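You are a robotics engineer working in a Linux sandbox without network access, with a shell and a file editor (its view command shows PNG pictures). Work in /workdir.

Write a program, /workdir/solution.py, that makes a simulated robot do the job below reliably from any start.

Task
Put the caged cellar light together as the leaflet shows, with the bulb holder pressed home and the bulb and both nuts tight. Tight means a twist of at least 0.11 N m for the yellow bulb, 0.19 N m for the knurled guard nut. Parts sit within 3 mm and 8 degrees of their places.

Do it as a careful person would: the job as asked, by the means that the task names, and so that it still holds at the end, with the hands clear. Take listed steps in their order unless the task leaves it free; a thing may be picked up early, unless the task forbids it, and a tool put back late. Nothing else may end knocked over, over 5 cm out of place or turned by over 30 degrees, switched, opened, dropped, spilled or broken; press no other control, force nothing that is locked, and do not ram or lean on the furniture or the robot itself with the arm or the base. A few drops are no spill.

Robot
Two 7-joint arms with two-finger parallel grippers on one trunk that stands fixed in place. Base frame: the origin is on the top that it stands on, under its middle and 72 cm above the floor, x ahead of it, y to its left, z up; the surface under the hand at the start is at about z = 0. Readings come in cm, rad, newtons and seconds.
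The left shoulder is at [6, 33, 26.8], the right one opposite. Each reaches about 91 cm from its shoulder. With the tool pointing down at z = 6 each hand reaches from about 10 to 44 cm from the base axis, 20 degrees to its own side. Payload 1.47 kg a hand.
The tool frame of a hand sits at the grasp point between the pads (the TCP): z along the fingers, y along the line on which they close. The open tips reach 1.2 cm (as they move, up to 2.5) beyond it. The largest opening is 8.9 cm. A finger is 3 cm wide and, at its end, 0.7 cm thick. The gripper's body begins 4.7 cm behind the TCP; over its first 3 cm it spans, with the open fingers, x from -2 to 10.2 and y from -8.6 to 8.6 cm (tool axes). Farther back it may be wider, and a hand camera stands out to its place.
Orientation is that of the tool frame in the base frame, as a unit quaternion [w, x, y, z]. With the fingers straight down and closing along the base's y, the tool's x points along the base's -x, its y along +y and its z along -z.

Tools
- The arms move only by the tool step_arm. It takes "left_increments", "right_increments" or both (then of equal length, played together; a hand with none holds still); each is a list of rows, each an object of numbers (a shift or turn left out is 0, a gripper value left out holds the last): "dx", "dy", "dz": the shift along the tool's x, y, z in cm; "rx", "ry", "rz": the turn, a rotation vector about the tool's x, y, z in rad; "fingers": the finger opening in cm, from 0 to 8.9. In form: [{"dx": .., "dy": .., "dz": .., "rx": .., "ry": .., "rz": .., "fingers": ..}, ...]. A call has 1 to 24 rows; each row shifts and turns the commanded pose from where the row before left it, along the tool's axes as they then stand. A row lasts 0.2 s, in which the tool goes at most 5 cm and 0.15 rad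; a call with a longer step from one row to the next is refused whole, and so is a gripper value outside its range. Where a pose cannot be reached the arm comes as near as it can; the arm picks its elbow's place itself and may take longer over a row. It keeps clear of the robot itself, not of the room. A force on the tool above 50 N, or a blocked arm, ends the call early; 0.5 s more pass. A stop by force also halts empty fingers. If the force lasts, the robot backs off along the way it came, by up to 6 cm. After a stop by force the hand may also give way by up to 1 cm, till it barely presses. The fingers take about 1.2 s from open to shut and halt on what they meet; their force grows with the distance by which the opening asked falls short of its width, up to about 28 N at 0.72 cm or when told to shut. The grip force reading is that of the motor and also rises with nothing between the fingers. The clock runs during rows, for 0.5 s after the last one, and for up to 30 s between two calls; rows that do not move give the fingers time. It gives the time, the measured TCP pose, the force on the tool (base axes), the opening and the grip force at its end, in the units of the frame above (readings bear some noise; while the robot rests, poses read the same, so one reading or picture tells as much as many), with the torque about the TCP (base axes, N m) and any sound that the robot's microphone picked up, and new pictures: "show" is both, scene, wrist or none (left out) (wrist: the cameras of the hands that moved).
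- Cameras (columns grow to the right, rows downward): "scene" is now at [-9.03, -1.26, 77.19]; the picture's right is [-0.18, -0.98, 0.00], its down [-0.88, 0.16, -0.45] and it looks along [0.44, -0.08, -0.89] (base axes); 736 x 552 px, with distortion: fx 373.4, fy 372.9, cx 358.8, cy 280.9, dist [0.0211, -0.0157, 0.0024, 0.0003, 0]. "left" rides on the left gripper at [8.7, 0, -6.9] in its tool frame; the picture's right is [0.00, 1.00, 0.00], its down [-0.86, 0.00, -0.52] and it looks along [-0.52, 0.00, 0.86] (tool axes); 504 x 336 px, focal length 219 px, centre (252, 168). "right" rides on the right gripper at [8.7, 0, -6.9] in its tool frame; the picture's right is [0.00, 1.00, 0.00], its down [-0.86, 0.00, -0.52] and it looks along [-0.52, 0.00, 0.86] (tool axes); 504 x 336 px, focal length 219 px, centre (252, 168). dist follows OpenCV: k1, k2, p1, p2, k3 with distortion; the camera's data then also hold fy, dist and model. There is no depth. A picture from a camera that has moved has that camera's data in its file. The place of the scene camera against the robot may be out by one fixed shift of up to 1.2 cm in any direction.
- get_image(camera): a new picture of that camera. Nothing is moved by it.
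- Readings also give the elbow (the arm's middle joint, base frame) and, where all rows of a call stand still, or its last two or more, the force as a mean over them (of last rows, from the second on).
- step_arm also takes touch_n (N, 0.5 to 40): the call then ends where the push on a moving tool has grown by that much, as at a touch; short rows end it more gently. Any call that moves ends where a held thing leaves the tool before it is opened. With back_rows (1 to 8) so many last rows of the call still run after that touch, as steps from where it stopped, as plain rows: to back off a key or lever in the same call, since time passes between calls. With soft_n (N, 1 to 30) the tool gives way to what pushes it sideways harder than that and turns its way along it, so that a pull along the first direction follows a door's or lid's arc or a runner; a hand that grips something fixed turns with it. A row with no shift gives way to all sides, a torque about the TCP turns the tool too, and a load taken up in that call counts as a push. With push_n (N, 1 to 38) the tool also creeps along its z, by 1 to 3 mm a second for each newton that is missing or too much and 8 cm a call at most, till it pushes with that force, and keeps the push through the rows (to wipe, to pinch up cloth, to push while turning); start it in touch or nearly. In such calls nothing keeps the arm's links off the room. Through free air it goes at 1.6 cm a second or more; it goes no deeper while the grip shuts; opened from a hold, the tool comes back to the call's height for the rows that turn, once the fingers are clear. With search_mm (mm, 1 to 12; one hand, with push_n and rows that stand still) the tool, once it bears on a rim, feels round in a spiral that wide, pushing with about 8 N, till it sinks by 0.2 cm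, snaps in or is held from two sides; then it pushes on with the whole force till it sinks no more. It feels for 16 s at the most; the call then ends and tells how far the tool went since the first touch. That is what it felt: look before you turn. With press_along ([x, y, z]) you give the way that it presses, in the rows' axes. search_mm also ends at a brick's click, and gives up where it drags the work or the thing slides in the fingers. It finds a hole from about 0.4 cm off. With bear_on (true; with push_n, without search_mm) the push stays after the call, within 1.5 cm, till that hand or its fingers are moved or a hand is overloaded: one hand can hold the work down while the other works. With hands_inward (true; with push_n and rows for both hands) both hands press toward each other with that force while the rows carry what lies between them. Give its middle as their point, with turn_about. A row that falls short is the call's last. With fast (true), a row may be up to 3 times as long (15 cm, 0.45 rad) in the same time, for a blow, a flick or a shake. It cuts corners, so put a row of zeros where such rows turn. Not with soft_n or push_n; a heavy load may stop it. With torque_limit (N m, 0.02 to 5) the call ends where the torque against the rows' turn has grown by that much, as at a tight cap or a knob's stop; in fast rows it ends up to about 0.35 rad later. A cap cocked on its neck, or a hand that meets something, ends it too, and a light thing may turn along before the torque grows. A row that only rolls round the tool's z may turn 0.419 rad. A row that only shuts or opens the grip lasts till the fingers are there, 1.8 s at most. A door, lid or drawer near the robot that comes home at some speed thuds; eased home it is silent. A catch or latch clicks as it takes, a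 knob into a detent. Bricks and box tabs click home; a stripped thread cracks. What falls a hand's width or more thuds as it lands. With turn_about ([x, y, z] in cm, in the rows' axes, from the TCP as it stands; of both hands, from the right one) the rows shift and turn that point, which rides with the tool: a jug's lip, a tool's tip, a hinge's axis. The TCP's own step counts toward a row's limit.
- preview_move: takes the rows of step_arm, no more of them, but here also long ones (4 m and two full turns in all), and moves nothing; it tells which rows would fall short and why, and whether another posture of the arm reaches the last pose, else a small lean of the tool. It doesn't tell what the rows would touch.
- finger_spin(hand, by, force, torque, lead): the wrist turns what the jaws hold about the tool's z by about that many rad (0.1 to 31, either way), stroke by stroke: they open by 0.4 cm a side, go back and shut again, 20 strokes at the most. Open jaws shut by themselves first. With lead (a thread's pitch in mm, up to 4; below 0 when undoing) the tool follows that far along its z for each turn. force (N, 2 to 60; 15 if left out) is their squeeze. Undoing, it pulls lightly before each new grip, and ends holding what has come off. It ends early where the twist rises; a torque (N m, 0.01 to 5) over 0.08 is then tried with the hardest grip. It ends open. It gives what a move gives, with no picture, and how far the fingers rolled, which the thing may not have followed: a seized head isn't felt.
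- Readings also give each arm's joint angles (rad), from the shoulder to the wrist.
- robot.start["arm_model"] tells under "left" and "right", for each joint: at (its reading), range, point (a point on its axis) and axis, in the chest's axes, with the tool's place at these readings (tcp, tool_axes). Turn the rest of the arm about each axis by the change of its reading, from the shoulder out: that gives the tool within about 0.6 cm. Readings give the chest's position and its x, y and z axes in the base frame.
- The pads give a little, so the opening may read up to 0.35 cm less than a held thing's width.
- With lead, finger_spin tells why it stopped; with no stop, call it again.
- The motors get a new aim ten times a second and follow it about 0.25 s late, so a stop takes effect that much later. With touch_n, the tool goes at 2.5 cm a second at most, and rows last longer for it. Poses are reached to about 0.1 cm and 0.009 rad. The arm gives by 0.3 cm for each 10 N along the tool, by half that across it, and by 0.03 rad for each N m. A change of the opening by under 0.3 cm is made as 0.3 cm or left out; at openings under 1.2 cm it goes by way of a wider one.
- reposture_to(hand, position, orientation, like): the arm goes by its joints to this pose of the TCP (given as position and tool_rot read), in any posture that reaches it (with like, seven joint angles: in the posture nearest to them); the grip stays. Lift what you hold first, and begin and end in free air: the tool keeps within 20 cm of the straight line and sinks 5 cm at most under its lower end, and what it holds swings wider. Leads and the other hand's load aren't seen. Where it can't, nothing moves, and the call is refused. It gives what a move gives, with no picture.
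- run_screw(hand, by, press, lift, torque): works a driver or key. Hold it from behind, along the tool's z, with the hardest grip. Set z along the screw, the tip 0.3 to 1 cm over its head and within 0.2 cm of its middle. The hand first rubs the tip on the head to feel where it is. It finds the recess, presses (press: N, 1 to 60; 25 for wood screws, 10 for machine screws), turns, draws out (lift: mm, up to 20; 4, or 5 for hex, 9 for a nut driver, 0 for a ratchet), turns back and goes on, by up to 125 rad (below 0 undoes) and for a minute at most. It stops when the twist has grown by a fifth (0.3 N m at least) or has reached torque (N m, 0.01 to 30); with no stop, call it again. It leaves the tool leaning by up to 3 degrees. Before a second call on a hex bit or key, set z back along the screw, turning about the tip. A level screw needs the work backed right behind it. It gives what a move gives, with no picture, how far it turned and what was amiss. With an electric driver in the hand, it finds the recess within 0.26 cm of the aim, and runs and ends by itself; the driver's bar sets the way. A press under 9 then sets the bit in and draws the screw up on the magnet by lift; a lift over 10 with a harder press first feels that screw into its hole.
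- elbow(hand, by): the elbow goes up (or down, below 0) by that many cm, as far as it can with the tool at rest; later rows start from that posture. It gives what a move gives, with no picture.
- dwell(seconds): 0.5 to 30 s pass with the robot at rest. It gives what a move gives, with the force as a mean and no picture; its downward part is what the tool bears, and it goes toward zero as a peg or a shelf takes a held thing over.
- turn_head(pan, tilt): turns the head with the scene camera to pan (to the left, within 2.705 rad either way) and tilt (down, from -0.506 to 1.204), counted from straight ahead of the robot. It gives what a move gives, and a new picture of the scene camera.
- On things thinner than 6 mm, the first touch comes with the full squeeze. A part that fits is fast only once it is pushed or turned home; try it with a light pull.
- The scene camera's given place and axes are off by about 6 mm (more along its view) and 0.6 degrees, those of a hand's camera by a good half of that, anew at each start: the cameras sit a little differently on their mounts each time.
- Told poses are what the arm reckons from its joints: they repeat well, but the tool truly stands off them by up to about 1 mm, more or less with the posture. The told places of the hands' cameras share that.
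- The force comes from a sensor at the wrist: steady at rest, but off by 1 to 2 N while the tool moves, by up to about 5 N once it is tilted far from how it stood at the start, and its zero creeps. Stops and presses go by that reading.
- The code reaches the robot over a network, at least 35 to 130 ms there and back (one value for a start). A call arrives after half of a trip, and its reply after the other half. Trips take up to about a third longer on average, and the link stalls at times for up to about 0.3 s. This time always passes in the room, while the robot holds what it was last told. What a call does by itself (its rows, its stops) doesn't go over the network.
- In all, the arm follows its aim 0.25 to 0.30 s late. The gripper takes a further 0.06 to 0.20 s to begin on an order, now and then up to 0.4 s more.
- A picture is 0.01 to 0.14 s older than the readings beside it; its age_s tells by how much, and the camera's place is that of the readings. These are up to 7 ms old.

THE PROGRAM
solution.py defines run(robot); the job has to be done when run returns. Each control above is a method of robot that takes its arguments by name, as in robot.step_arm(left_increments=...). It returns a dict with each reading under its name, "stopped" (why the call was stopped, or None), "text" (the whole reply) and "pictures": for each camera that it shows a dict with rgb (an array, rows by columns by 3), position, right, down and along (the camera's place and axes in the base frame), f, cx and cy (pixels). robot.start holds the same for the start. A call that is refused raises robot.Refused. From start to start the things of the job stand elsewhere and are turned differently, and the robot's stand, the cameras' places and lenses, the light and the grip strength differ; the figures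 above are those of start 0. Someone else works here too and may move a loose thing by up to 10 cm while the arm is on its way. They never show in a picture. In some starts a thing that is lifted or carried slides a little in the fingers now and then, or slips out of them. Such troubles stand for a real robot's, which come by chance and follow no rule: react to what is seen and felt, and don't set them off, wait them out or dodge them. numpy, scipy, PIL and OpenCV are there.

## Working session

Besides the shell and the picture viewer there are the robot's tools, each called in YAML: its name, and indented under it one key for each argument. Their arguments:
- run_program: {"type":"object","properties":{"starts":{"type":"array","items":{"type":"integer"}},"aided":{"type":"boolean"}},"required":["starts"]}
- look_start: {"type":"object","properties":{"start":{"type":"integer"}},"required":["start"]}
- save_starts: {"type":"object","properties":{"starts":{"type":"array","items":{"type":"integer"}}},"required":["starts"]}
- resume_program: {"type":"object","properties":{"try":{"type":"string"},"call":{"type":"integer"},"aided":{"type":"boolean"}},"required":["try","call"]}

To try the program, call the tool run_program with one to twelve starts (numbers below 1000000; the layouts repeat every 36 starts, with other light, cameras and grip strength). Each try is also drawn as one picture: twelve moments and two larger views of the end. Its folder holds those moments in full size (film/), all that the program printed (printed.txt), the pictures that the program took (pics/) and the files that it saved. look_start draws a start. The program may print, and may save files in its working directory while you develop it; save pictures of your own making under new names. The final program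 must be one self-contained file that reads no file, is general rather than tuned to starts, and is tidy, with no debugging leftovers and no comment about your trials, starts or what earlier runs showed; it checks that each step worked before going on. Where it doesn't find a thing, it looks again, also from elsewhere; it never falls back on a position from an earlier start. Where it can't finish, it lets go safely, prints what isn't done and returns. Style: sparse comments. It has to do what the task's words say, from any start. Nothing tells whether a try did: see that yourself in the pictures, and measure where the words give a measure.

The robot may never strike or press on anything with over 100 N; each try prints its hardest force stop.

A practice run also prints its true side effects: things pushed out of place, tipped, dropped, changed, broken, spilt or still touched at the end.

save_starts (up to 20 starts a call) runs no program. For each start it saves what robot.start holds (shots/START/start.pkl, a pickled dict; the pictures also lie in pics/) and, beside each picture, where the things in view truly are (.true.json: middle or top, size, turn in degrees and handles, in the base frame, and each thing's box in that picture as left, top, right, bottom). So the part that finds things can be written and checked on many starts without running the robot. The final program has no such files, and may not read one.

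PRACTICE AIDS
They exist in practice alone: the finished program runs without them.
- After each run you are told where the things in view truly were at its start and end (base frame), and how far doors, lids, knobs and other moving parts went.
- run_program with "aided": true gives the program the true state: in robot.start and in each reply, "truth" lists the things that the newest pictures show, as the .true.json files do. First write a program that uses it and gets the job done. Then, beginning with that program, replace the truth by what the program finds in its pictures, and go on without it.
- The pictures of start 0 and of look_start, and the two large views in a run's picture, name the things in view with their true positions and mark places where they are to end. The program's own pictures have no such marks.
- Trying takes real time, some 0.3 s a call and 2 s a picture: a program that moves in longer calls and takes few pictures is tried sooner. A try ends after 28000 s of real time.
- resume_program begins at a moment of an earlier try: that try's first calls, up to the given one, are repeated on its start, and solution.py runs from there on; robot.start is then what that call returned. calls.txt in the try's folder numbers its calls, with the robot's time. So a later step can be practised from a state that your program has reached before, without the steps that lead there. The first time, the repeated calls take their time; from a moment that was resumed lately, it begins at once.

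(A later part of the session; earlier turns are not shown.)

View /tmp/m.png

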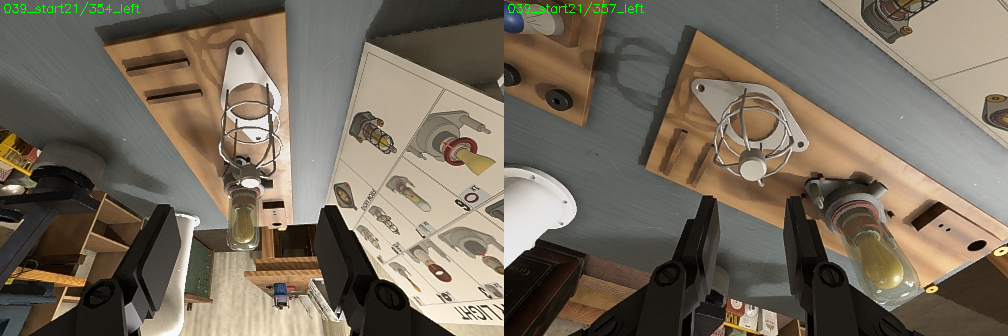

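resume_program:
  try: "runs/039_start21"
  call: 301

```text
start 21: the program ran to its end; ended at 1602 s after 371 calls; force stops 0; side effects: none; picture: runs/040_start21/film.png
truly, at the start (base frame, cm): copper collar middle [43.6, -23.5, 0.8], turned 114.0 degrees; globe gasket middle [26.2, 13.8, 2.3], turned -90.0 degrees; glass globe middle [16.4, -1.9, 5.6], turned 15.0 degrees; wire guard middle [36.0, 9.0, 7.7], turned -90.0 degrees; porcelain bulb holder middle [36.2, -26.0, 4.2], turned -90.0 degrees; yellow bulb middle [43.1, -37.7, 1.7], turned 40.0 degrees; knurled guard nut middle [22.6, -42.7, 0.8], turned -17.0 degrees; knurled guard nut middle [37.4, -40.5, 2.0], turned 155.0 degrees; light base middle [31.8, -11.0, 3.9], turned -90.0 degrees; light parts board middle [31.2, -11.0, 1.6], turned -90.0 degrees; cellar light leaflet middle [59.5, -6.8, 13.3], turned -90.0 degrees
truly, at the end (base frame, cm): copper collar middle [31.6, -11.3, 7.1], turned -161.0 degrees; globe gasket middle [31.5, -11.3, 4.5], turned -10.0 degrees; glass globe middle [31.5, -11.3, 10.3], turned 27.0 degrees; wire guard middle [31.5, -11.2, 11.8], turned -93.0 degrees; porcelain bulb holder middle [31.6, -11.3, 6.5], turned -93.0 degrees; yellow bulb middle [31.6, -11.3, 10.5], turned -64.0 degrees; knurled guard nut middle [31.9, -4.1, 6.4], turned -53.0 degrees; knurled guard nut middle [37.7, -40.7, 2.0], turned 165.0 degrees; fan cap middle [25.5, 41.4, 1.6], turned -90.0 degrees; fan wheel middle [31.5, 40.3, 2.2], turned -90.0 degrees; slide carrier middle [37.0, 39.3, 3.3], turned 0.0 degrees; projector base middle [29.3, 61.7, 5.9], turned -90.0 degrees; projector lamp middle [34.8, 31.3, 4.6], turned -90.0 degrees; knurled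 hood nut middle [26.5, 35.6, 1.8], turned -90.0 degrees; lens barrel middle [44.7, 39.6, 3.6], turned -90.0 degrees; light base middle [32.2, -11.3, 3.9], turned -93.0 degrees
EXC
```

```bash
cd /workdir && grep -v "repost" runs/040_start21/log.txt | cut -c1-200 | head -120
```

```text
TROUBLE the guard was put down again and again
search guard 2 [36.13  8.78  1.28] tilt 0.6 yaw -0.0 0.44
LOCATED guard [36.16  8.79  1.1 ] tilt 0.1 yaw 0.1 like 0.52 o001 cpu 8
PLAN guard left cost 1.1 gap 0.0 tilts 0 0 final cpu 9
  #309 t619 step_a l 1  [37.58 17.58 23.04] F [ 0.  -0.2 -0.6] Tz -0.020 w 3.76 
  #312 t623 step_a l 8 {'touch_n': 6} [36.17  8.84 16.6 ] F [ 0.  -0.7 -0.8] Tz -0.010 w 3.76 
  #313 t624 step_a l 4 {'touch_n': 5} [36.2   8.81 15.47] F [ 0.1 -1.  -0.7] Tz 0.000 w 3.76 
  #314 t626 step_a l 1  [36.2   8.82 15.46] F [ 0.1 -1.  -0.5] Tz 0.000 w 0.0 
  #315 t628 step_a l 1  [36.19  8.82 15.46] F [ 0.2 -0.9 -0.8] Tz 0.000 w 3.8 
  #316 t630 step_a l 10 {'touch_n': 8} [36.13  8.87 21.53] F [ 0.4 -1.1 -0.8] Tz -0.010 w 3.8 
TROUBLE the fingers did not close on the guard
search guard 12 [33.48  7.4   1.4 ] tilt 0.5 yaw -3.4 0.48
search guard 2 [33.49  7.38  1.35] tilt 0.3 yaw -3.2 0.46
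LOCATED guard [33.44  7.34  1.1 ] tilt 0.1 yaw -3.3 like 0.56 o002 cpu 17
PLAN guard left cost 1.1 gap 0.0 tilts 0 0 final cpu 17
  #327 t649 step_a l 8 {'touch_n': 6} [33.48  7.39 16.67] F [ 0.4 -1.4 -0.8] Tz 0.010 w 3.8 
  #328 t650 step_a l 5 {'touch_n': 5} [33.48  7.37 15.44] F [ 0.3 -1.1 -0.9] Tz 0.000 w 3.8 
  #329 t652 step_a l 1  [33.48  7.37 15.45] F [ 0.1 -0.7 -0.4] Tz 0.020 w 2.16 
  #330 t653 step_a l 4  [33.49  7.39 17.48] F [ 0.4 -1.1 -1.9] Tz 0.000 w 2.16 
  #331 t655 step_a l 5  [33.45  7.41 21.49] F [ 0.3 -0.9 -1. ] Tz 0.000 w 0.0 STOP stopped in row 5 (left hand): the held thing left the tool
TROUBLE the guard has left the hand
search guard (26, 37) [33.59  7.27  1.51] tilt 0.2 yaw 3.2 0.42
FOUND 
    guard [33.59  7.27  1.51] tilt 0.2 yaw 3.2 
    left nut [ 22.63 -42.83   0.14] tilt 2.2 yaw 119.9 
    right nut [ 37.5  -40.62   1.29] tilt 1.3 yaw -60.2 cpu 49
search guard 2 [33.56  7.23  1.36] tilt 0.1 yaw 3.2 0.45
LOCATED guard [33.6  7.2  1.1] tilt 0.1 yaw 3.2 like 0.54 o003 cpu 54
PLAN guard right cost 1.2 gap 0.0 tilts 0 0 final cpu 55
  #358 t735 step_a r 1  [ 28.   -50.01  37.99] F [-0.8  0.   0.9] Tz 0.010 w 3.8 
  #361 t740 step_a r 8 {'touch_n': 6} [33.6   7.25 16.66] F [-0.2  0.2  0.3] Tz 0.030 w 3.8 
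  #362 t742 step_a r 4 {'touch_n': 5} [33.58  7.16 15.47] F [-0.1  0.2  0.6] Tz 0.020 w 3.8 
  #363 t743 step_a r 1  [33.58  7.16 15.49] F [-0.6 -0.4  2.1] Tz -0.030 w 2.2 
  #364 t745 step_a r 5  [33.57  7.19 17.49] F [-0.3  0.2 -0.5] Tz 0.020 w 2.2 
  #365 t746 step_a r 5  [33.6   7.21 21.47] F [-0.3  0.4 -0.7] Tz 0.010 w 2.2 
SIGHT guard rel [ 0.1  -0.18 13.24] tilt 0.2 yaw 0.9 grip [-0.06  0.   14.47] 0.3 like [0.44 0.5 ] base [ 31.29 -11.13   0.02] -2.6 [0.38 0.4 ] o004
  #372 t760 step_a r 4 {'touch_n': 6} [ 31.34 -11.16  31.12] F [-0.4  0.3 -0.4] Tz 0.030 w 2.2 
SIGHT guard rel [ 0.06 -0.06 11.31] tilt 0.2 yaw 0.8 grip [-0.05  0.04 14.48] 0.3 like [0.49 0.52] base [ 31.28 -11.11   0.02] -2.6 [0.41 0.43] o005
  #375 t765 step_a r 1 {'touch_n': 6} [ 31.32 -11.16  31.15] F [-0.6 -0.2 -0.2] Tz 0.030 w 2.2 
  #376 t770 step_a r 16 {'touch_n': 6} [ 31.22 -11.13  21.68] F [-0.7  0.3 -0.5] Tz 0.020 w 2.2 
SIGHT guard rel [-0.11 -0.06  1.91] tilt 0.4 yaw 0.6 grip [-0.06  0.04 14.45] 0.5 like [0.46 0.43] base [ 31.33 -11.11   0.02] -2.4 [0.44 0.36] o006
  #379 t775 step_a r 1 {'touch_n': 6} [ 31.35 -11.15  21.66] F [-0.6  0.3 -0.7] Tz 0.020 w 2.2 
  #380 t777 step_a r 5 {'touch_n': 6} [ 31.3  -11.15  20.2 ] F [-0.3  0.5 -0.4] Tz -0.010 w 2.2 
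  #381 t778 step_a r 5 {'touch_n': 6} [ 31.36 -11.1   19.82] F [-1.2 -0.7  4.5] Tz 0.030 w 2.2 
  #382 t779 step_a r 1  [ 31.25 -11.09  19.85] F [ 0.2 -0.3 -0.7] Tz -0.020 w 2.2 
  #383 t780 step_a r 1  [ 31.25 -11.07  19.88] F [-0.5  0.2  0.8] Tz 0.020 w 2.88 
  #384 t782 step_a r 1  [ 31.25 -11.07  19.87] F [-0.4  0.3  0.7] Tz 0.020 w 3.8 
  #385 t783 step_a r 4 {'touch_n': 8} [ 31.32 -11.1   21.37] F [-0.4  0.2  0.4] Tz 0.020 w 3.8 
  #386 t786 step_a r 12  [ 31.25 -11.12  33.15] F [-0.2  0.5  0.5] Tz 0.010 w 3.8 
SEAT guard [-0.    0.1   0.03] tilt 0.0 yaw 0.6 like 0.46 o007
SNAP guard call 388
TROUBLE the left nut was put down again and again
search left nut 2 [ 22.76 -42.8   -0.04] tilt 1.8 yaw -60.4 0.64
LOCATED left nut [ 22.74 -42.85  -0.  ] tilt 0.0 yaw -60.4 like 0.63 o008 cpu 86
PLAN left nut right cost 4.1 gap 0.0 tilts 15 15 final cpu 94
  #404 t840 step_a r 9 {'touch_n': 6} [ 22.75 -43.34   4.12] F [0.  0.3 0.3] Tz 0.010 w 3.8 
  #405 t842 step_a r 5 {'touch_n': 5} [ 22.74 -43.35   2.95] F [-0.7  0.2  0.3] Tz -0.030 w 3.8 
  #406 t843 step_a r 1  [ 22.74 -43.35   2.95] F [-0.4  0.1  0.4] Tz -0.020 w 2.32 
  #407 t844 step_a r 5  [ 22.76 -43.39   4.87] F [-0.2 -0.1  0.1] Tz -0.010 w 2.32 
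  #408 t846 step_a r 5  [ 22.74 -43.37   8.95] F [-0.4  0.1 -0.1] Tz -0.020 w 2.32 
SIGHT left nut rel [ 0.   -0.01  2.99] tilt 0.1 yaw 149.7 grip [0.15 0.01 2.91] 15.0 like [0.36 0.38] base [ 31.35 -11.16   0.03] -2.2 [0.25 0.4 ] o009
  #414 t865 step_a r 4 {'touch_n': 6} [31.94 -3.48  9.99] F [-0.2  0.3  0.5] Tz 0.050 w 2.32 
SIGHT left nut rel [-0.05 -0.08  0.86] tilt 0.1 yaw 149.9 grip [0.12 0.02 2.98] 15.1 like [0.38 0.38] base [ 31.35 -11.16   0.03] -2.5 [0.31 0.38] o010
  #417 t870 step_a r 1 {'touch_n': 6} [31.92 -3.44 10.07] F [-0.3  0.2  0.7] Tz 0.050 w 2.32 
  #418 t871 step_a r 2 {'touch_n': 6} [31.99 -3.47  9.55] F [-0.6  0.6  0.8] Tz 0.080 w 2.32 
  #419 t873 step_a r 5 {'touch_n': 6} [32.   -3.46  9.21] F [-0.8  0.2  1.6] Tz 0.060 w 2.32 STOP stopped in row 5 (right hand): touch
  #420 t874 step_a r 1  [32.   -3.46  9.2 ] F [-0.5  0.4  1.2] Tz 0.070 w 3.04 
  #421 t875 step_a r 1  [32.   -3.46  9.2 ] F [-0.6  0.3  1.2] Tz 0.070 w 3.96 
  #422 t877 step_a r 4 {'touch_n': 8} [31.97 -3.42 10.7 ] F [-0.8  0.1  1.2] Tz 0.070 w 3.96 
  #423 t878 step_a r 2  [31.98 -3.42 12.09] F [-0.7  0.4  1.4] Tz 0.080 w 3.96 
SEAT left nut [-0.08 -0.06  0.05] tilt 1.1 yaw 150.1 like 0.52 o011
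STROKES left nut right 90 tilt 15 [31.48 -3.72  8.6 ] cpu 111
  #428 t893 step_a r 16 {'touch_n': 6} [31.46 -3.65  8.64] F [-0.5  0.6  0.7] Tz 0.010 w 3.96 
  #429 t894 step_a r 1  [31.42 -3.69  8.64] F [-2.4 -1.1  1.1] Tz 0.010 w 2.4 
  #430 t898 step_a r 12 {'torque_limit': 0.1} [31.93 -3.71  8.59] F [-6.3 -3.3  5.7] Tz 0.050 w 2.36 
  #431 t899 step_a r 1  [31.93 -3.71  8.6 ] F [-0.2  0.1  1.4] Tz 0.050 w 3.24 
  #432 t902 step_a r 12  [31.57 -3.65  8.51] F [-0.6  0.5  0.7] Tz 0.040 w 3.28 
  #433 t903 step_a r 1  [31.48 -3.76  8.46] F [-3.  -1.3  1. ] Tz 0.040 w 2.36 
  #434 t906 step_a r 12 {'torque_limit': 0.1} [32.16 -3.69  8.45] F [-3.7 -1.6  1.9] Tz 0.080 w 2.36 
  #435 t908 step_a r 1  [32.29 -3.71  8.37] F [-0.5  0.3  1.2] Tz 0.060 w 3.24 
  #436 t911 step_a r 12  [31.43 -3.69  8.64] F [-0.6  0.4  0.4] Tz 0.040 w 3.24 
  #437 t912 step_a r 1  [31.44 -3.59  8.7 ] F [0.5 2.7 1.1] Tz 0.060 w 2.4 
  #438 t915 step_a r 12 {'torque_limit': 0.1} [32.1  -3.63  8.67] F [-1.   0.9  4.8] Tz 0.100 w 2.4 
  #439 t916 step_a r 1  [32.05 -3.65  8.55] F [-0.5  0.5  1.2] Tz 0.060 w 3.28 
  #440 t919 step_a r 12  [31.43 -3.59  8.68] F [-0.4  0.5  0.2] Tz 0.020 w 3.28 
  #441 t920 step_a r 1  [31.43 -3.61  8.68] F [-0.5  0.2  0.5] Tz 0.030 w 2.4 
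  #442 t924 step_a r 12 {'torque_limit': 0.1} [32.07 -3.62  8.65] F [-0.9 -1.1  4.2] Tz 0.100 w 2.4 
  #443 t925 step_a r 1  [32.07 -3.65  8.53] F [-0.8  0.1  1. ] Tz 0.070 w 3.28 
  #444 t928 step_a r 12  [31.43 -3.52  8.63] F [-0.7  0.8  0.3] Tz 0.030 w 3.28 
  #445 t929 step_a r 1  [31.42 -3.54  8.62] F [-1.1 -0.1 -0.1] Tz 0.030 w 2.4 
  #446 t933 step_a r 12 {'torque_limit': 0.1} [32.13 -3.73  8.58] F [-0.8  0.5  4.3] Tz 0.100 w 2.4 
  #447 t934 step_a r 1  [32.12 -3.74  8.48] F [-0.4  0.3  1.5] Tz 0.060 w 3.28 
  #448 t937 step_a r 12  [31.48 -3.66  8.58] F [-0.6  0.6  0.2] Tz 0.030 w 3.28 
  #449 t939 step_a r 1  [31.48 -3.69  8.56] F [-1.7 -0.5  0.6] Tz 0.040 w 2.4 
  #450 t942 step_a r 12 {'torque_limit': 0.1} [32.13 -3.73  8.55] F [-1.7 -0.4  3.9] Tz 0.080 w 2.4 
  #451 t943 step_a r 1  [32.13 -3.73  8.43] F [-0.7  0.1  0.8] Tz 0.070 w 3.28 
  #452 t946 step_a r 12  [31.47 -3.66  8.58] F [-0.5  0.7  0.5] Tz 0.040 w 3.28 
  #453 t947 step_a r 1  [31.46 -3.67  8.58] F [-1.1  0.   0.7] Tz 0.060 w 2.4 
  #454 t950 step_a r 12 {'torque_limit': 0.1} [32.14 -3.69  8.55] F [-1.2 -0.9  4. ] Tz 0.090 w 2.4 
  #455 t952 step_a r 1  [32.16 -3.63  8.51] F [-0.3  0.7  1. ] Tz 0.070 w 3.28 
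  #456 t955 step_a r 12  [31.5  -3.56  8.55] F [-0.7  0.3  0.1] Tz 0.040 w 3.28 
  #457 t956 step_a r 1  [31.46 -3.57  8.64] F [-1.5 -1.   0.7] Tz 0.040 w 2.4 
  #458 t959 step_a r 12 {'torque_limit': 0.1} [32.2  -3.63  8.61] F [-0.3 -1.5  4.2] Tz 0.090 w 2.4 
  #459 t960 step_a r 1  [32.14 -3.59  8.45] F [-0.4  0.   1.1] Tz 0.060 w 3.28 
  #460 t963 step_a r 12  [31.42 -3.61  8.65] F [-0.5  0.5  0.5] Tz 0.020 w 3.28 
  #461 t964 step_a r 1  [31.51 -3.65  8.65] F [-0.8  0.7  0.5] Tz 0.040 w 2.4 
  #462 t967 step_a r 12 {'torque_limit': 0.1} [32.13 -3.68  8.62] F [-0.8 -0.6  4.2] Tz 0.090 w 2.4 
  #463 t968 step_a r 1  [32.1  -3.67  8.51] F [-1.1  0.7  1.1] Tz 0.090 w 3.28 
  #464 t972 step_a r 12  [31.42 -3.58  8.59] F [-0.9  0.4  0.5] Tz 0.050 w 3.28 
  #465 t973 step_a r 1  [31.43 -3.58  8.59] F [-1.2  0.4  0.7] Tz 0.020 w 2.4 
  #466 t976 step_a r 12 {'torque_limit': 0.1} [32.11 -3.65  8.56] F [-0.9 -0.4  3.7] Tz 0.070 w 2.4 
  #467 t977 step_a r 1  [32.12 -3.64  8.46] F [-0.4  0.5  1.1] Tz 0.050 w 3.28 
  #468 t980 step_a r 12  [31.46 -3.53  8.63] F [-0.7  0.4  0.4] Tz 0.050 w 3.28 
  #469 t981 step_a r 1  [31.44 -3.56  8.63] F [-1.1 -0.4  0.7] Tz 0.040 w 2.4 
  #470 t984 step_a r 12 {'torque_limit': 0.1} [32.18 -3.7   8.59] F [0.  3.4 2.5] Tz 0.090 w 2.4 
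  #471 t985 step_a r 1  [32.14 -3.8   8.48] F [-0.4  0.5  1.4] Tz 0.070 w 3.16 
  #472 t988 step_a r 12  [31.5 -3.7  8.6] F [-0.7  0.7  0.8] Tz 0.050 w 3.16 
  #473 t990 step_a r 1  [31.51 -3.71  8.61] F [-0.6  0.7  0.7] Tz 0.050 w 2.4 
  #474 t993 step_a r 12 {'torque_limit': 0.1} [32.1  -3.75  8.57] F [-2.6 -0.5  5. ] Tz 0.090 w 2.4 
  #475 t994 step_a r 1  [32.09 -3.75  8.57] F [-0.8  0.5  1.4] Tz 0.080 w 3.28 
```

```bash
cd /workdir && grep -v "repost" runs/040_start21/log.txt | cut -c1-170 | tail -n +121 > /tmp/l.txt; grep -n -v "step_a" /tmp/l.txt; grep "torque_limit" /tmp/l.txt | cut -c3-120 | tail -n 22 | head -14; grep -n -A22 -m1 "torque_limit.*STOP" /tmp/l.txt
```

```text
110:SNAP left nut call 584
111:TROUBLE the right nut was put down again and again
112:search right nut 2 [ 37.68 -40.67   1.22] tilt 0.6 yaw 120.2 0.52
113:LOCATED right nut [ 37.67 -40.69   1.2 ] tilt 0.0 yaw 120.2 like 0.52 o012 cpu 129
114:PLAN right nut right cost 2.7 gap 0.0 tilts 15 15 final cpu 138
120:TROUBLE the right nut has left the hand
121:search right nut (26, 37) [ 37.95 -41.13   1.2 ] tilt 14.4 yaw 130.1 0.42
122:FOUND 
123:    right nut [ 37.95 -41.13   1.2 ] tilt 14.4 yaw 130.1 cpu 152
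124:NO ROUTE right [-0.25 -0.05 -0.25  2.46  0.38  1.05  0.65] [ 0.21 -0.24 -0.19  2.67  2.54 -0.35  0.9 ]
126:NO ROUTE right [-0.26 -0.2  -0.24  2.36  0.3   1.27  0.77] [ 0.21 -0.24 -0.19  2.67  2.54 -0.35  0.9 ]
128:NO ROUTE right [-0.27 -0.27 -0.23  2.2   0.28  1.49  0.85] [ 0.21 -0.24 -0.19  2.67  2.54 -0.35  0.9 ]
129:TROUBLE the right arm finds no free way
130:NO ROUTE right [-0.38  0.03 -0.05  2.35  0.27  1.14  0.45] [ 0.21 -0.24 -0.19  2.67  2.54 -0.35  0.9 ]
132:NO ROUTE right [-0.38 -0.1  -0.06  2.25  0.24  1.36  0.51] [ 0.21 -0.24 -0.19  2.67  2.54 -0.35  0.9 ]
134:NO ROUTE right [-0.38 -0.17 -0.07  2.09  0.23  1.59  0.56] [ 0.21 -0.24 -0.19  2.67  2.54 -0.35  0.9 ]
135:TROUBLE the right arm finds no free way
136:NO ROUTE right [-0.4   0.04 -0.04  2.35  0.27  1.14  0.45] [ 0.21 -0.24 -0.19  2.67  2.54 -0.35  0.9 ]
138:NO ROUTE right [-0.4  -0.1  -0.04  2.25  0.24  1.36  0.51] [ 0.21 -0.24 -0.19  2.67  2.54 -0.35  0.9 ]
140:NO ROUTE right [-0.4  -0.17 -0.05  2.09  0.23  1.59  0.56] [ 0.21 -0.24 -0.19  2.67  2.54 -0.35  0.9 ]
141:TROUBLE the right arm finds no free way
142:NO ROUTE right [-0.4   0.04 -0.03  2.35  0.27  1.14  0.45] [ 0.21 -0.24 -0.19  2.67  2.54 -0.35  0.9 ]
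144:NO ROUTE right [-0.41 -0.1  -0.04  2.25  0.24  1.36  0.51] [ 0.21 -0.24 -0.19  2.67  2.54 -0.35  0.9 ]
146:NO ROUTE right [-0.4  -0.16 -0.05  2.08  0.23  1.59  0.56] [ 0.21 -0.24 -0.19  2.67  2.54 -0.35  0.9 ]
147:TROUBLE the right arm finds no free way
148:NO ROUTE right [-0.34 -0.05 -0.16  2.46  0.38  1.05  0.65] [ 0.21 -0.24 -0.19  2.67  2.54 -0.35  0.9 ]
150:NO ROUTE right [-0.35 -0.2  -0.16  2.36  0.32  1.27  0.76] [ 0.21 -0.24 -0.19  2.67  2.54 -0.35  0.9 ]
152:NO ROUTE right [-0.35 -0.27 -0.16  2.2   0.29  1.49  0.83] [ 0.21 -0.24 -0.19  2.67  2.54 -0.35  0.9 ]
153:TROUBLE the right arm finds no free way
154:NO ROUTE right [-0.39  0.03 -0.05  2.35  0.27  1.14  0.45] [ 0.21 -0.24 -0.19  2.67  2.54 -0.35  0.9 ]
156:NO ROUTE right [-0.39 -0.1  -0.06  2.25  0.24  1.36  0.51] [ 0.21 -0.24 -0.19  2.67  2.54 -0.35  0.9 ]
158:NO ROUTE right [-0.39 -0.17 -0.07  2.09  0.23  1.59  0.56] [ 0.21 -0.24 -0.19  2.67  2.54 -0.35  0.9 ]
159:TROUBLE the right arm finds no free way
160:NO ROUTE right [-0.39  0.03 -0.04  2.35  0.27  1.13  0.45] [ 0.21 -0.24 -0.19  2.67  2.54 -0.35  0.9 ]
162:NO ROUTE right [-0.39 -0.1  -0.05  2.25  0.24  1.36  0.51] [ 0.21 -0.24 -0.19  2.67  2.54 -0.35  0.9 ]
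164:NO ROUTE right [-0.39 -0.17 -0.06  2.09  0.23  1.58  0.56] [ 0.21 -0.24 -0.19  2.67  2.54 -0.35  0.9 ]
165:TROUBLE the right arm finds no free way
166:^^
167:  File "solution.py", line 1883, in complete
168:    raise trouble
169:  File "solution.py", line 1875, in complete
170:    self.mount_gasket(part) if part.shape is GASKET else self.mount(part)
171:                                                         ~~~~~~~~~~^^^^^^
172:  File "solution.py", line 1839, in mount
173:    views = self.locate(part)
174:  File "solution.py", line 1933, in g
175:    t0=_tm.process_time(); r=f(self,*a,**k)
176:                             ~^^^^^^^^^^^^^
177:  File "solution.py", line 1621, in locate
178:    views += self.look(points, 15 + 1.5 * part.size, 42, bearing + aside, low=True)
179:             ~~~~~~~~~^^^^^^^^^^^^^^^^^^^^^^^^^^^^^^^^^^^^^^^^^^^^^^^^^^^^^^^^^^^^^
180:  File "solution.py", line 1527, in look
181:    arm.travel(q)
182:    ~~~~~~~~~~^^^
183:  File "solution.py", line 1038, in travel
184:    raise Trouble(f'the {self.side} arm finds no free way')
185:<run_path>.Trouble: the right arm finds no free way
186:
#478 t1002 step_a r 12 {'torque_limit': 0.1} [32.14 -3.68  8.54] F [-2.1 -0.6  4. ] Tz 0.100 w 2.4 
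#482 t1010 step_a r 12 {'torque_limit': 0.1} [32.12 -3.61  8.51] F [-0.2  0.   1.3] Tz 0.050 w 2.4 
#486 t1019 step_a r 12 {'torque_limit': 0.1} [32.12 -3.55  8.56] F [-0.7 -2.   4.3] Tz 0.080 w 2.4 
#490 t1028 step_a r 12 {'torque_limit': 0.1} [32.   -3.68  8.61] F [-2.3 -0.4  4.6] Tz 0.070 w 2.4 
#494 t1036 step_a r 12 {'torque_limit': 0.1} [32.1  -3.65  8.57] F [-3.2  1.   3.5] Tz 0.090 w 2.4 
#498 t1045 step_a r 12 {'torque_limit': 0.1} [32.16 -3.57  8.52] F [-1.5 -0.2  3.5] Tz 0.040 w 2.4 
#502 t1053 step_a r 12 {'torque_limit': 0.1} [32.02 -3.68  8.69] F [-2.8  0.8  4.4] Tz 0.090 w 2.4 
#506 t1062 step_a r 12 {'torque_limit': 0.1} [31.98 -3.69  8.67] F [-3.   0.6  4.7] Tz 0.100 w 2.4 
#510 t1071 step_a r 12 {'torque_limit': 0.1} [32.09 -3.65  8.56] F [-0.8  0.5  1.1] Tz 0.050 w 2.4 
#514 t1079 step_a r 12 {'torque_limit': 0.1} [32.14 -3.64  8.61] F [-0.1  3.   2.8] Tz 0.040 w 2.4 
#518 t1088 step_a r 12 {'torque_limit': 0.1} [32.08 -3.7   8.57] F [-2.3 -0.1  4.3] Tz 0.110 w 2.4 
#522 t1097 step_a r 12 {'torque_limit': 0.1} [32.1  -3.69  8.54] F [-1.9 -0.3  3.9] Tz 0.080 w 2.4 
#526 t1106 step_a r 12 {'torque_limit': 0.1} [32.16 -3.71  8.57] F [-1.3 -0.1  3.7] Tz 0.060 w 2.4 
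#530 t1114 step_a r 12 {'torque_limit': 0.1} [31.84 -3.56  8.59] F [-1.4  0.5  2.1] Tz -0.010 w 2.4 STOP stopped in ro
55:  #530 t1114 step_a r 12 {'torque_limit': 0.1} [31.84 -3.56  8.59] F [-1.4  0.5  2.1] Tz -0.010 w 2.4 STOP stopped in row 7 (right hand): the torque grew by the amount as
56-  #531 t1115 step_a r 1  [31.85 -3.56  8.59] F [-1.1  0.5  1.2] Tz 0.130 w 2.4 
57-  #532 t1116 step_a r 1  [31.87 -3.57  8.59] F [-1.1  0.3  1.3] Tz 0.140 w 2.4 
58-  #533 t1116 step_a r 1  [31.88 -3.57  8.58] F [-0.6  0.3  0.7] Tz 0.120 w 2.4 
59-  #534 t1117 step_a r 1  [31.89 -3.57  8.58] F [-0.8  0.6  1.1] Tz 0.130 w 2.4 
60-  #535 t1118 step_a r 1  [31.87 -3.59  8.58] F [-0.9  0.7  1.4] Tz 0.150 w 2.4 
61-  #536 t1119 step_a r 1  [31.89 -3.59  8.58] F [-0.7  0.4  1.2] Tz 0.190 w 2.4 
62-  #537 t1120 step_a r 1  [31.9  -3.59  8.58] F [-0.5  0.4  1.3] Tz 0.150 w 2.4 
63-  #538 t1120 step_a r 1  [31.91 -3.6   8.58] F [-0.5  0.4  1.4] Tz 0.160 w 2.4 
64-  #539 t1121 step_a r 1  [31.92 -3.6   8.58] F [-0.6  0.5  1.4] Tz 0.140 w 2.4 
65-  #540 t1122 step_a r 1  [31.97 -3.61  8.59] F [-0.9  0.5  1. ] Tz 0.160 w 2.4 
66-  #541 t1123 step_a r 1  [31.98 -3.62  8.59] F [-0.9  0.6  1.2] Tz 0.150 w 2.4 
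67-  #542 t1124 step_a r 1  [31.99 -3.62  8.59] F [-0.4  0.9  1.5] Tz 0.210 w 2.4 
68-  #543 t1125 step_a r 1  [32.   -3.62  8.59] F [-1.   0.4  1.2] Tz 0.180 w 2.4 
69-  #544 t1125 step_a r 1  [32.01 -3.63  8.59] F [-0.9  0.1  1. ] Tz 0.160 w 2.4 
70-  #545 t1126 step_a r 1  [32.02 -3.62  8.59] F [-1.3  0.5  1.3] Tz 0.210 w 2.4 
71-  #546 t1127 step_a r 1  [32.03 -3.63  8.59] F [-1.2  0.5  1.1] Tz 0.200 w 2.4 
72-  #547 t1128 step_a r 1  [32.04 -3.63  8.59] F [-0.6  0.4  1. ] Tz 0.200 w 2.4 
73-  #548 t1129 step_a r 1  [32.05 -3.64  8.59] F [1.9 0.5 1.2] Tz 0.260 w 2.4 
74-  #549 t1130 step_a r 1  [32.05 -3.64  8.59] F [-0.1  0.2  1.4] Tz 0.250 w 2.4 
75-  #550 t1130 step_a r 1  [32.06 -3.65  8.59] F [-0.3  0.   1.3] Tz 0.230 w 2.4 
76-  #551 t1131 step_a r 1  [32.09 -3.65  8.61] F [-0.3  0.1  1.1] Tz 0.270 w 2.4 
77-  #552 t1132 step_a r 1  [32.1  -3.66  8.61] F [0.3 0.  1.1] Tz 0.270 w 2.4 
```

```bash
cd /workdir && wc -l src/*.py dev/*.py && cat src/e_arm.py
```

```text
   318 src/a_geometry.py
   155 src/b_models.py
    91 src/c_kinematics.py
   239 src/d_vision.py
   316 src/e_arm.py
   132 src/f_search.py
   233 src/g_grasps.py
   146 src/h_rig.py
   268 src/i_job.py
     8 dev/build.py
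    36 dev/data.py
    27 dev/e1.py
    31 dev/e2.py
    19 dev/e3.py
    10 dev/e4.py
    27 dev/e5.py
    35 dev/fit_base.py
    33 dev/fit_parts.py
   106 dev/fitlib.py
   103 dev/hooks.py
     6 dev/ov.py
     7 dev/r1.py
    13 dev/r2.py
    10 dev/r3.py
     7 dev/r4.py
    19 dev/r5.py
    22 dev/r6.py
    17 dev/r7.py
    18 dev/r8.py
     6 dev/r9.py
    18 dev/rect.py
    22 dev/survey0.py
    20 dev/t_cal.py
    36 dev/t_col.py
    22 dev/t_face.py
    20 dev/t_find.py
     7 dev/t_hand.py
    19 dev/t_leaf.py
     5 dev/t_look.py
    26 dev/t_plan.py
    26 dev/t_ref.py
    12 dev/t_show.py
    14 dev/t_steps.py
    10 dev/t_tint.py
    17 dev/tri.py
  2732 total
from d_vision import *  # build: drop

DOWN = np.diag([-1.0, 1.0, -1.0])
CAMERA = pose((8.7, 0, -6.9), np.array([[0, 1, 0], [-0.856, 0, -0.517], [-0.517, 0, 0.856]]).T)
GIVE = np.array([0.015, 0.015, 0.03])


class Trouble(Exception):
    """A step did not go as planned."""


def spare_room(points, needs, obstacles, enough=2.0):
    """For each set of points, the least distance to an obstacle beyond what the points need."""
    spare = np.full(points.shape[:-1], enough)
    within = enough + np.max(needs)
    low, high = points.min((0, 1)) - within, points.max((0, 1)) + within
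    for thing in obstacles:
        box = apply(thing.T, corners(thing.shape.low, thing.shape.high))
        if (box.min(0) < high).all() and (box.max(0) > low).all():
            spare = np.minimum(spare, thing.distance(points, within) - needs)
    return spare.min(-1)


def carried(tools, points):
    return points @ tools[:, :3, :3].transpose(0, 2, 1) + tools[:, None, :3, 3]


def hand_room(tools, width, obstacles, load=None):
    """Spare room of the hand, and of the points that it carries, at each tool pose."""
    _, points, needs = hand(width)
    if load is not None:
        points, needs = np.r_[points, load], np.r_[needs, np.zeros(len(load))]
    spare = spare_room(carried(tools, points[::7]), needs[::7], obstacles)
    free = spare > -0.5
    if free.any():
        spare[free] = spare_room(carried(tools[free], points), needs, obstacles)
    return spare


class Arm:
    """One arm: where it is, where it may go, and the calls that take it there."""

    def __init__(self, rig, side):
        self.rig, self.side = rig, side
        start = rig.robot.start
        self.linkage = Linkage(start['arm_model'][side], pose(start['chest position'], np.transpose(start['chest axes'])))
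        self.mount, self.caution = Mount(), 0.0
        self.held, self.grip, self.span = None, None, 0.0
        self.aimed, self.idle_force = self.pose, np.zeros(3)
        out = np.sign(self.linkage.shoulder[1])
        self.parking = pose(self.linkage.shoulder * (1, 1, 0) + (22, 17 * out, 38), turn(Z, 40 * out) @ DOWN)

    def read(self, name):
        return np.array(self.rig.state[f'{self.side}_{name}'])

    @property
    def other(self):
        return next(arm for arm in self.rig.arms if arm is not self)

    @property
    def pose(self):
        return pose(self.read('position'), Rotation.from_quat(np.roll(self.read('tool_rot'), -1)).as_matrix())

    @property
    def joints(self):
        return self.read('joint angles')

    @property
    def width(self):
        return float(self.read('width'))

    @property
    def push(self):
        return self.read('ft_force') - self.idle_force

    def twist(self, point):
        """The torque on the hand about the upright line through the point."""
        return (self.read('wrist_torque') + np.cross(self.pose[:3, 3] - point, self.push) / 100)[2]

    @property
    def load(self):
        return apply(self.grip, self.held.shape.skin) if self.held else None

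    def hold(self, part, grip):
        """Notes that the fingers have shut on the part; they centre it and square it to the grip that was meant."""
        self.held, self.span = part, self.width
        self.grip = shifted(grip, (local(self.pose, part.middle) - apply(grip, part.shape.middle)) * (1, 0, 1))
        part.T = self.pose @ self.grip

    def lose(self):
        part, self.held = self.held, None
        part.T = None
        raise Trouble(f'the {part.name} has left the hand')

    def body(self, q=None):
        """The hand and the links as obstacles, now or in posture q."""
        balls, tools = self.linkage.balls(self.joints if q is None else q)
        shape = hand(self.width)[0]
        return [Thing(shape, self.pose if q is None else tools[0]),
                Thing(Shape([Balls(balls[0], Linkage.RADII)]), np.eye(4))]

    def obstacles(self, alone=False):
        """What this arm has to keep clear of; `alone` takes the other arm as parked."""
        things = [t for t in self.rig.things if t.T is not None and t is not self.held]
        return things + [self.other.linkage.column] + ([] if alone else self.other.body())

    def links_room(self, q, obstacles):
        balls, tools = self.linkage.balls(q)
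        outer = np.concatenate([balls[:, 6:], carried(tools, np.array([(9.3, 0, -8.3), (0, 5, -4), (0, -5, -4), Z]))], 1)
        radii = np.r_[Linkage.RADII[6:], 3.2, 4, 4, 4]
        gaps = np.linalg.norm(outer[:, 3:, None] - balls[:, None, :7], axis=-1) - radii[3:, None] - Linkage.RADII[:7]
        return np.minimum.reduce([spare_room(balls, Linkage.RADII, obstacles, 4.0), gaps.min((1, 2)),
                                  spare_room(outer, radii, [self.linkage.column], 4.0)]) - self.caution

    def postures(self, paths, obstacles, seeds=4):
        """The best first posture for each path of tool poses, and its cost."""
        count = len(paths)
        starts = np.concatenate([self.linkage.seeds(paths[:, 0], seeds), np.tile(self.joints, (count, 1, 1))], 1)
        paths = np.repeat(paths, seeds + 1, 0)
        q, cost = starts.reshape(-1, 7), np.zeros(len(paths))
        live, first = np.arange(len(paths)), np.zeros((len(paths), 7))
        for k in range(paths.shape[1]):
            reached, fine = self.linkage.solve(paths[live, k], q)
            if k:
                fine &= np.abs(reached - q).max(1) < 1.3
            else:
                first = reached
            room = self.links_room(reached, obstacles)
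            fine &= room > 0.3
            cost[live] = np.maximum(cost[live], self.linkage.strain(reached) + 0.15 * (4 - room))
            cost[live[~fine]] = np.inf
            live, q = live[fine], reached[fine]
            if not len(live):
                break
        cost = (cost + 0.04 * np.abs(first - self.joints).sum(1)).reshape(count, -1)
        return first.reshape(count, -1, 7)[np.arange(count), cost.argmin(1)], cost.min(1)

    def passable(self, a, b, obstacles):
        q = np.linspace(a, b, int(np.abs(b - a).max() / 0.05) + 2)
        room = self.links_room(q, obstacles)
        if room.min() < min(0.5, room[0]) - 0.2:
            return False
        tools = self.linkage.chain(q)[2]
        room = hand_room(tools, self.width, obstacles, self.load)
        gone = np.r_[0, np.cumsum(np.linalg.norm(np.diff(tools[:, :3, 3], axis=0), axis=1))]
        needed = np.minimum(np.minimum(room[0] + 0.15 * gone, room[-1] + 0.15 * (gone[-1] - gone)), 1.9) - 0.2
        return bool((room >= needed).all())

    def raised(self, q, by):
        return self.linkage.solve(shifted(self.linkage.chain(q)[2][0], by * Z), q)[0][0]

    def aloft(self, q):
        """The posture straight above q in which the arm is clear of all that may lie about."""
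        for _ in range(12):
            if min(hand_room(self.linkage.chain(q)[2], self.width, [self.rig.canopy], self.load)[0],
                   spare_room(self.linkage.balls(q)[0], Linkage.RADII, [self.rig.canopy])[0]) > 1.5:
                break
            q = self.raised(q, 2.5)
        return q

    def route(self, goal):
        """Postures by which the joints get to the goal without meeting anything."""
        obstacles = self.obstacles()
        start, end = self.aloft(self.joints), self.aloft(goal)
        if not (self.passable(self.joints, start, obstacles) and self.passable(end, goal, obstacles)):
            start, end = self.joints, goal
        else:
            obstacles.append(self.rig.canopy)

        def options():
            yield []
            for by in (5, 10, 16, 24, 32):
                up, down = self.raised(start, by), self.raised(end, by)
                yield from ([up], [down], [self.raised((start + end) / 2, by)], [up, down])
            rng = np.random.default_rng(0)
            for k in range(120):
                via = self.raised((start + end) / 2 + rng.normal(0, 0.15 + k / 150, 7), 10)
                yield [self.raised(start, 4 * (k % 4)), via, self.raised(end, 4 * (k // 4 % 4))]

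        for vias in options():
            stops = [start, *vias, end]
            if vias and hand_room(self.linkage.chain(vias)[2], self.width, obstacles, self.load).min() < 0:
                continue
            if all(self.passable(a, b, obstacles) for a, b in zip(stops, stops[1:])):
                return [*stops, goal]

    def call(self, control, goal, **arguments):
        """Works a control that is to end at the goal, and keeps track of the pose that the arm is told to hold."""
        try:
            self.rig.state = getattr(self.rig.robot, control)(**arguments)
        except self.rig.robot.Refused as refusal:
            self.caution += 0.8
            raise Trouble(f'{control} was refused: {refusal}')
        now, way = self.pose, goal[:3, 3] - self.aimed[:3, 3]
        likely = shifted(now, -now[:3, :3] @ (GIVE * (self.push @ now[:3, :3])))
        if self.rig.state['stopped'] and norm(way) > 0.01:
            goal = between(self.aimed, goal, (now[:3, 3] - self.aimed[:3, 3]) @ way / norm(way) ** 2)
        lost = norm(goal[:3, 3] - likely[:3, 3]) > 0.18 or norm(turn_between(goal, now)) > 0.025
        self.aimed = goal if not lost else likely if norm(self.push) > 3 else now
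        if self.held:
            self.held.T = now @ self.grip
            if self.width < 0.55 * self.span or 'left the tool' in (self.rig.state['stopped'] or ''):
                self.lose()
        return self.rig.state['stopped']

    def swing_to(self, q, depth=0):
        tools = self.linkage.chain(np.linspace(self.joints, q, 13))[2]
        points = tools[:, :3, 3]
        bulge = np.linalg.norm(points - np.linspace(points[0], points[-1], 13), axis=1).max()
        if depth < 3 and (bulge > 14 or points[:, 2].min() < min(points[0, 2], points[-1, 2]) - 3):
            self.swing_to((self.joints + q) / 2, depth + 1)
            return self.swing_to(q, depth + 1)
        quaternion = np.roll(Rotation.from_matrix(tools[-1, :3, :3]).as_quat(), 1)
        stopped = self.call('reposture_to', tools[-1], hand=self.side, position=points[-1].tolist(),
                            orientation=quaternion.tolist(), like=q.tolist())
        if stopped:
            raise Trouble(f'the {self.side} arm was stopped: {stopped}')
        self.idle_force = self.read('ft_force')

    def back_out(self):
        """Leaves a tight place in a straight line, the way that keeps most room."""
        back, obstacles = -self.aimed[:3, 2], self.obstacles()
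        ways = [Z, back, unit(Z + back), *unit(circle(1, 1.5, count=8)[0])]
        paths = np.array([[shifted(self.aimed, by * way) for by in np.arange(0.5, 8.1, 0.5)] for way in ways])
        room = np.array([hand_room(path, self.width, obstacles, self.load) for path in paths])
        q, fine = self.linkage.solve(paths[:, -1], np.tile(self.joints, (len(ways), 1)))
        merit = 3 * np.minimum(room.min(1), 0.3) + np.minimum(room[:, -1], self.links_room(q, obstacles)) + np.array(ways)[:, 2]
        self.follow(paths[(merit - 9 * ~fine).argmax()], touch_n=8)

    def travel(self, q):
        route = self.route(q)
        for _ in range(2):
            if route is None:
                self.back_out()
                route = self.route(q)
        if route is None:
            raise Trouble(f'the {self.side} arm finds no free way')
        last = self.joints
        for stop in route:
            if np.abs(stop - last).max() > 0.01:
                self.swing_to(stop)
            last = stop

    def park(self):
        if norm(self.pose[:3, 3] - self.parking[:3, 3]) > 3:
            self.travel(self.postures(self.parking[None, None], self.obstacles(True), 12)[0][0])

    def follow(self, path, **options):
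        """Takes the tool through the poses, one to a row; tells why it was stopped, if it was."""
        for k in range(0, len(path), 24):
            stops = [self.aimed, *path[k:k + 24]]
            rows = [np.r_[local(a, b[:3, 3]), turn_between(a, b) @ a[:3, :3]].round(6) for a, b in zip(stops, stops[1:])]
            rows = [dict(zip(('dx', 'dy', 'dz', 'rx', 'ry', 'rz'), row.tolist())) for row in rows]
            stopped = self.call('step_arm', stops[-1], **{f'{self.side}_increments': rows}, **options)
            if stopped:
                return stopped

    def move(self, goal, stride=2.0, **options):
        count = int(max(norm(goal[:3, 3] - self.aimed[:3, 3]) / stride, norm(turn_between(self.aimed, goal)) / 0.1)) + 1
        return self.follow([between(self.aimed, goal, (k + 1) / count) for k in range(count)], **options)

    def lift(self, by, stride=1.0, **options):
        return self.move(shifted(self.aimed, by * Z), stride, **options)

    def press(self, force, **options):
        self.follow([self.aimed] * 6, push_n=force, press_along=(-self.aimed[2, :3]).tolist(), **options)

    def unload(self):
        """Takes back the give of the arm after it has pushed."""
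        for _ in range(2):
            if norm(self.push) > 3:
                self.move(pose(self.pose[:3, 3], self.aimed[:3, :3]), 0.3)

    def rise(self):
        q = self.aloft(self.joints)
        if np.abs(q - self.joints).max() > 0.01 and self.passable(self.joints, q, self.obstacles()):
            self.swing_to(q)

    def fingers(self, width):
        self.call('step_arm', self.aimed, **{f'{self.side}_increments': [{'fingers': float(np.clip(width, 0, OPEN))}]})
        return self.width

    def view(self, reply):
        return View(reply['pictures'][self.side], self.mount, self.pose, self.width, self.other.body())

    def picture(self):
        return self.view(self.rig.robot.get_image(camera=self.side))

    def viewpoint(self, points, distance, elevation, bearing=None, keep_off=()):
        """The posture with the best free view of the points, near the wished place, and its cost."""
        target, obstacles = np.mean(points, 0), self.obstacles() + list(keep_off)
        wishes = np.array(list(itertools.product((0, 4, 9), (0, -12, 12, -24, 24), range(0, 360, 20), (0, 90, 180, 270))))
        wishes = wishes[np.abs(wishes[:, 1] + elevation - 52) < 38]
        cost = 0.08 * wishes[:, 0] + 0.03 * np.abs(wishes[:, 1]) + 0.1 * (wishes[:, 3] > 0)
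        if bearing is None:
            cost += 0.002 * np.abs(wrapped(wishes[:, 2] - heading(self.linkage.shoulder - target), 360))
        else:
            cost += 0.012 * np.abs(wrapped(wishes[:, 2] - bearing, 360))
        best = None, np.inf
        for batch in np.array_split(np.argsort(cost), len(cost) // 60):
            if cost[batch[0]] > best[1] - 0.5:
                break
            farther, higher, around, roll = wishes[batch].T
            facing = Rotation.from_euler('ZYZ', np.c_[around, -90 - elevation - higher, roll - 90], True).as_matrix()
            cameras = poses(target - (distance + farther)[:, None] * facing[..., 2], facing @ turn(X, -8))
            tools = cameras @ inverse(CAMERA)
            free = hand_room(tools, self.width, obstacles) > 1.9
            if not free.any():
                continue
            q, effort = self.postures(tools[free, None], obstacles)
            hidden = [np.mean(np.any([t.hides(points, eye) for t in obstacles if t.shape.opaque], 0)) if fine else 1
                      for eye, fine in zip(cameras[free, :3, 3], np.isfinite(effort))]
            total = cost[batch][free] + effort + 4 * np.array(hidden)
            if total.min() < best[1]:
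                best = q[total.argmin()], total.min()
        return best
```

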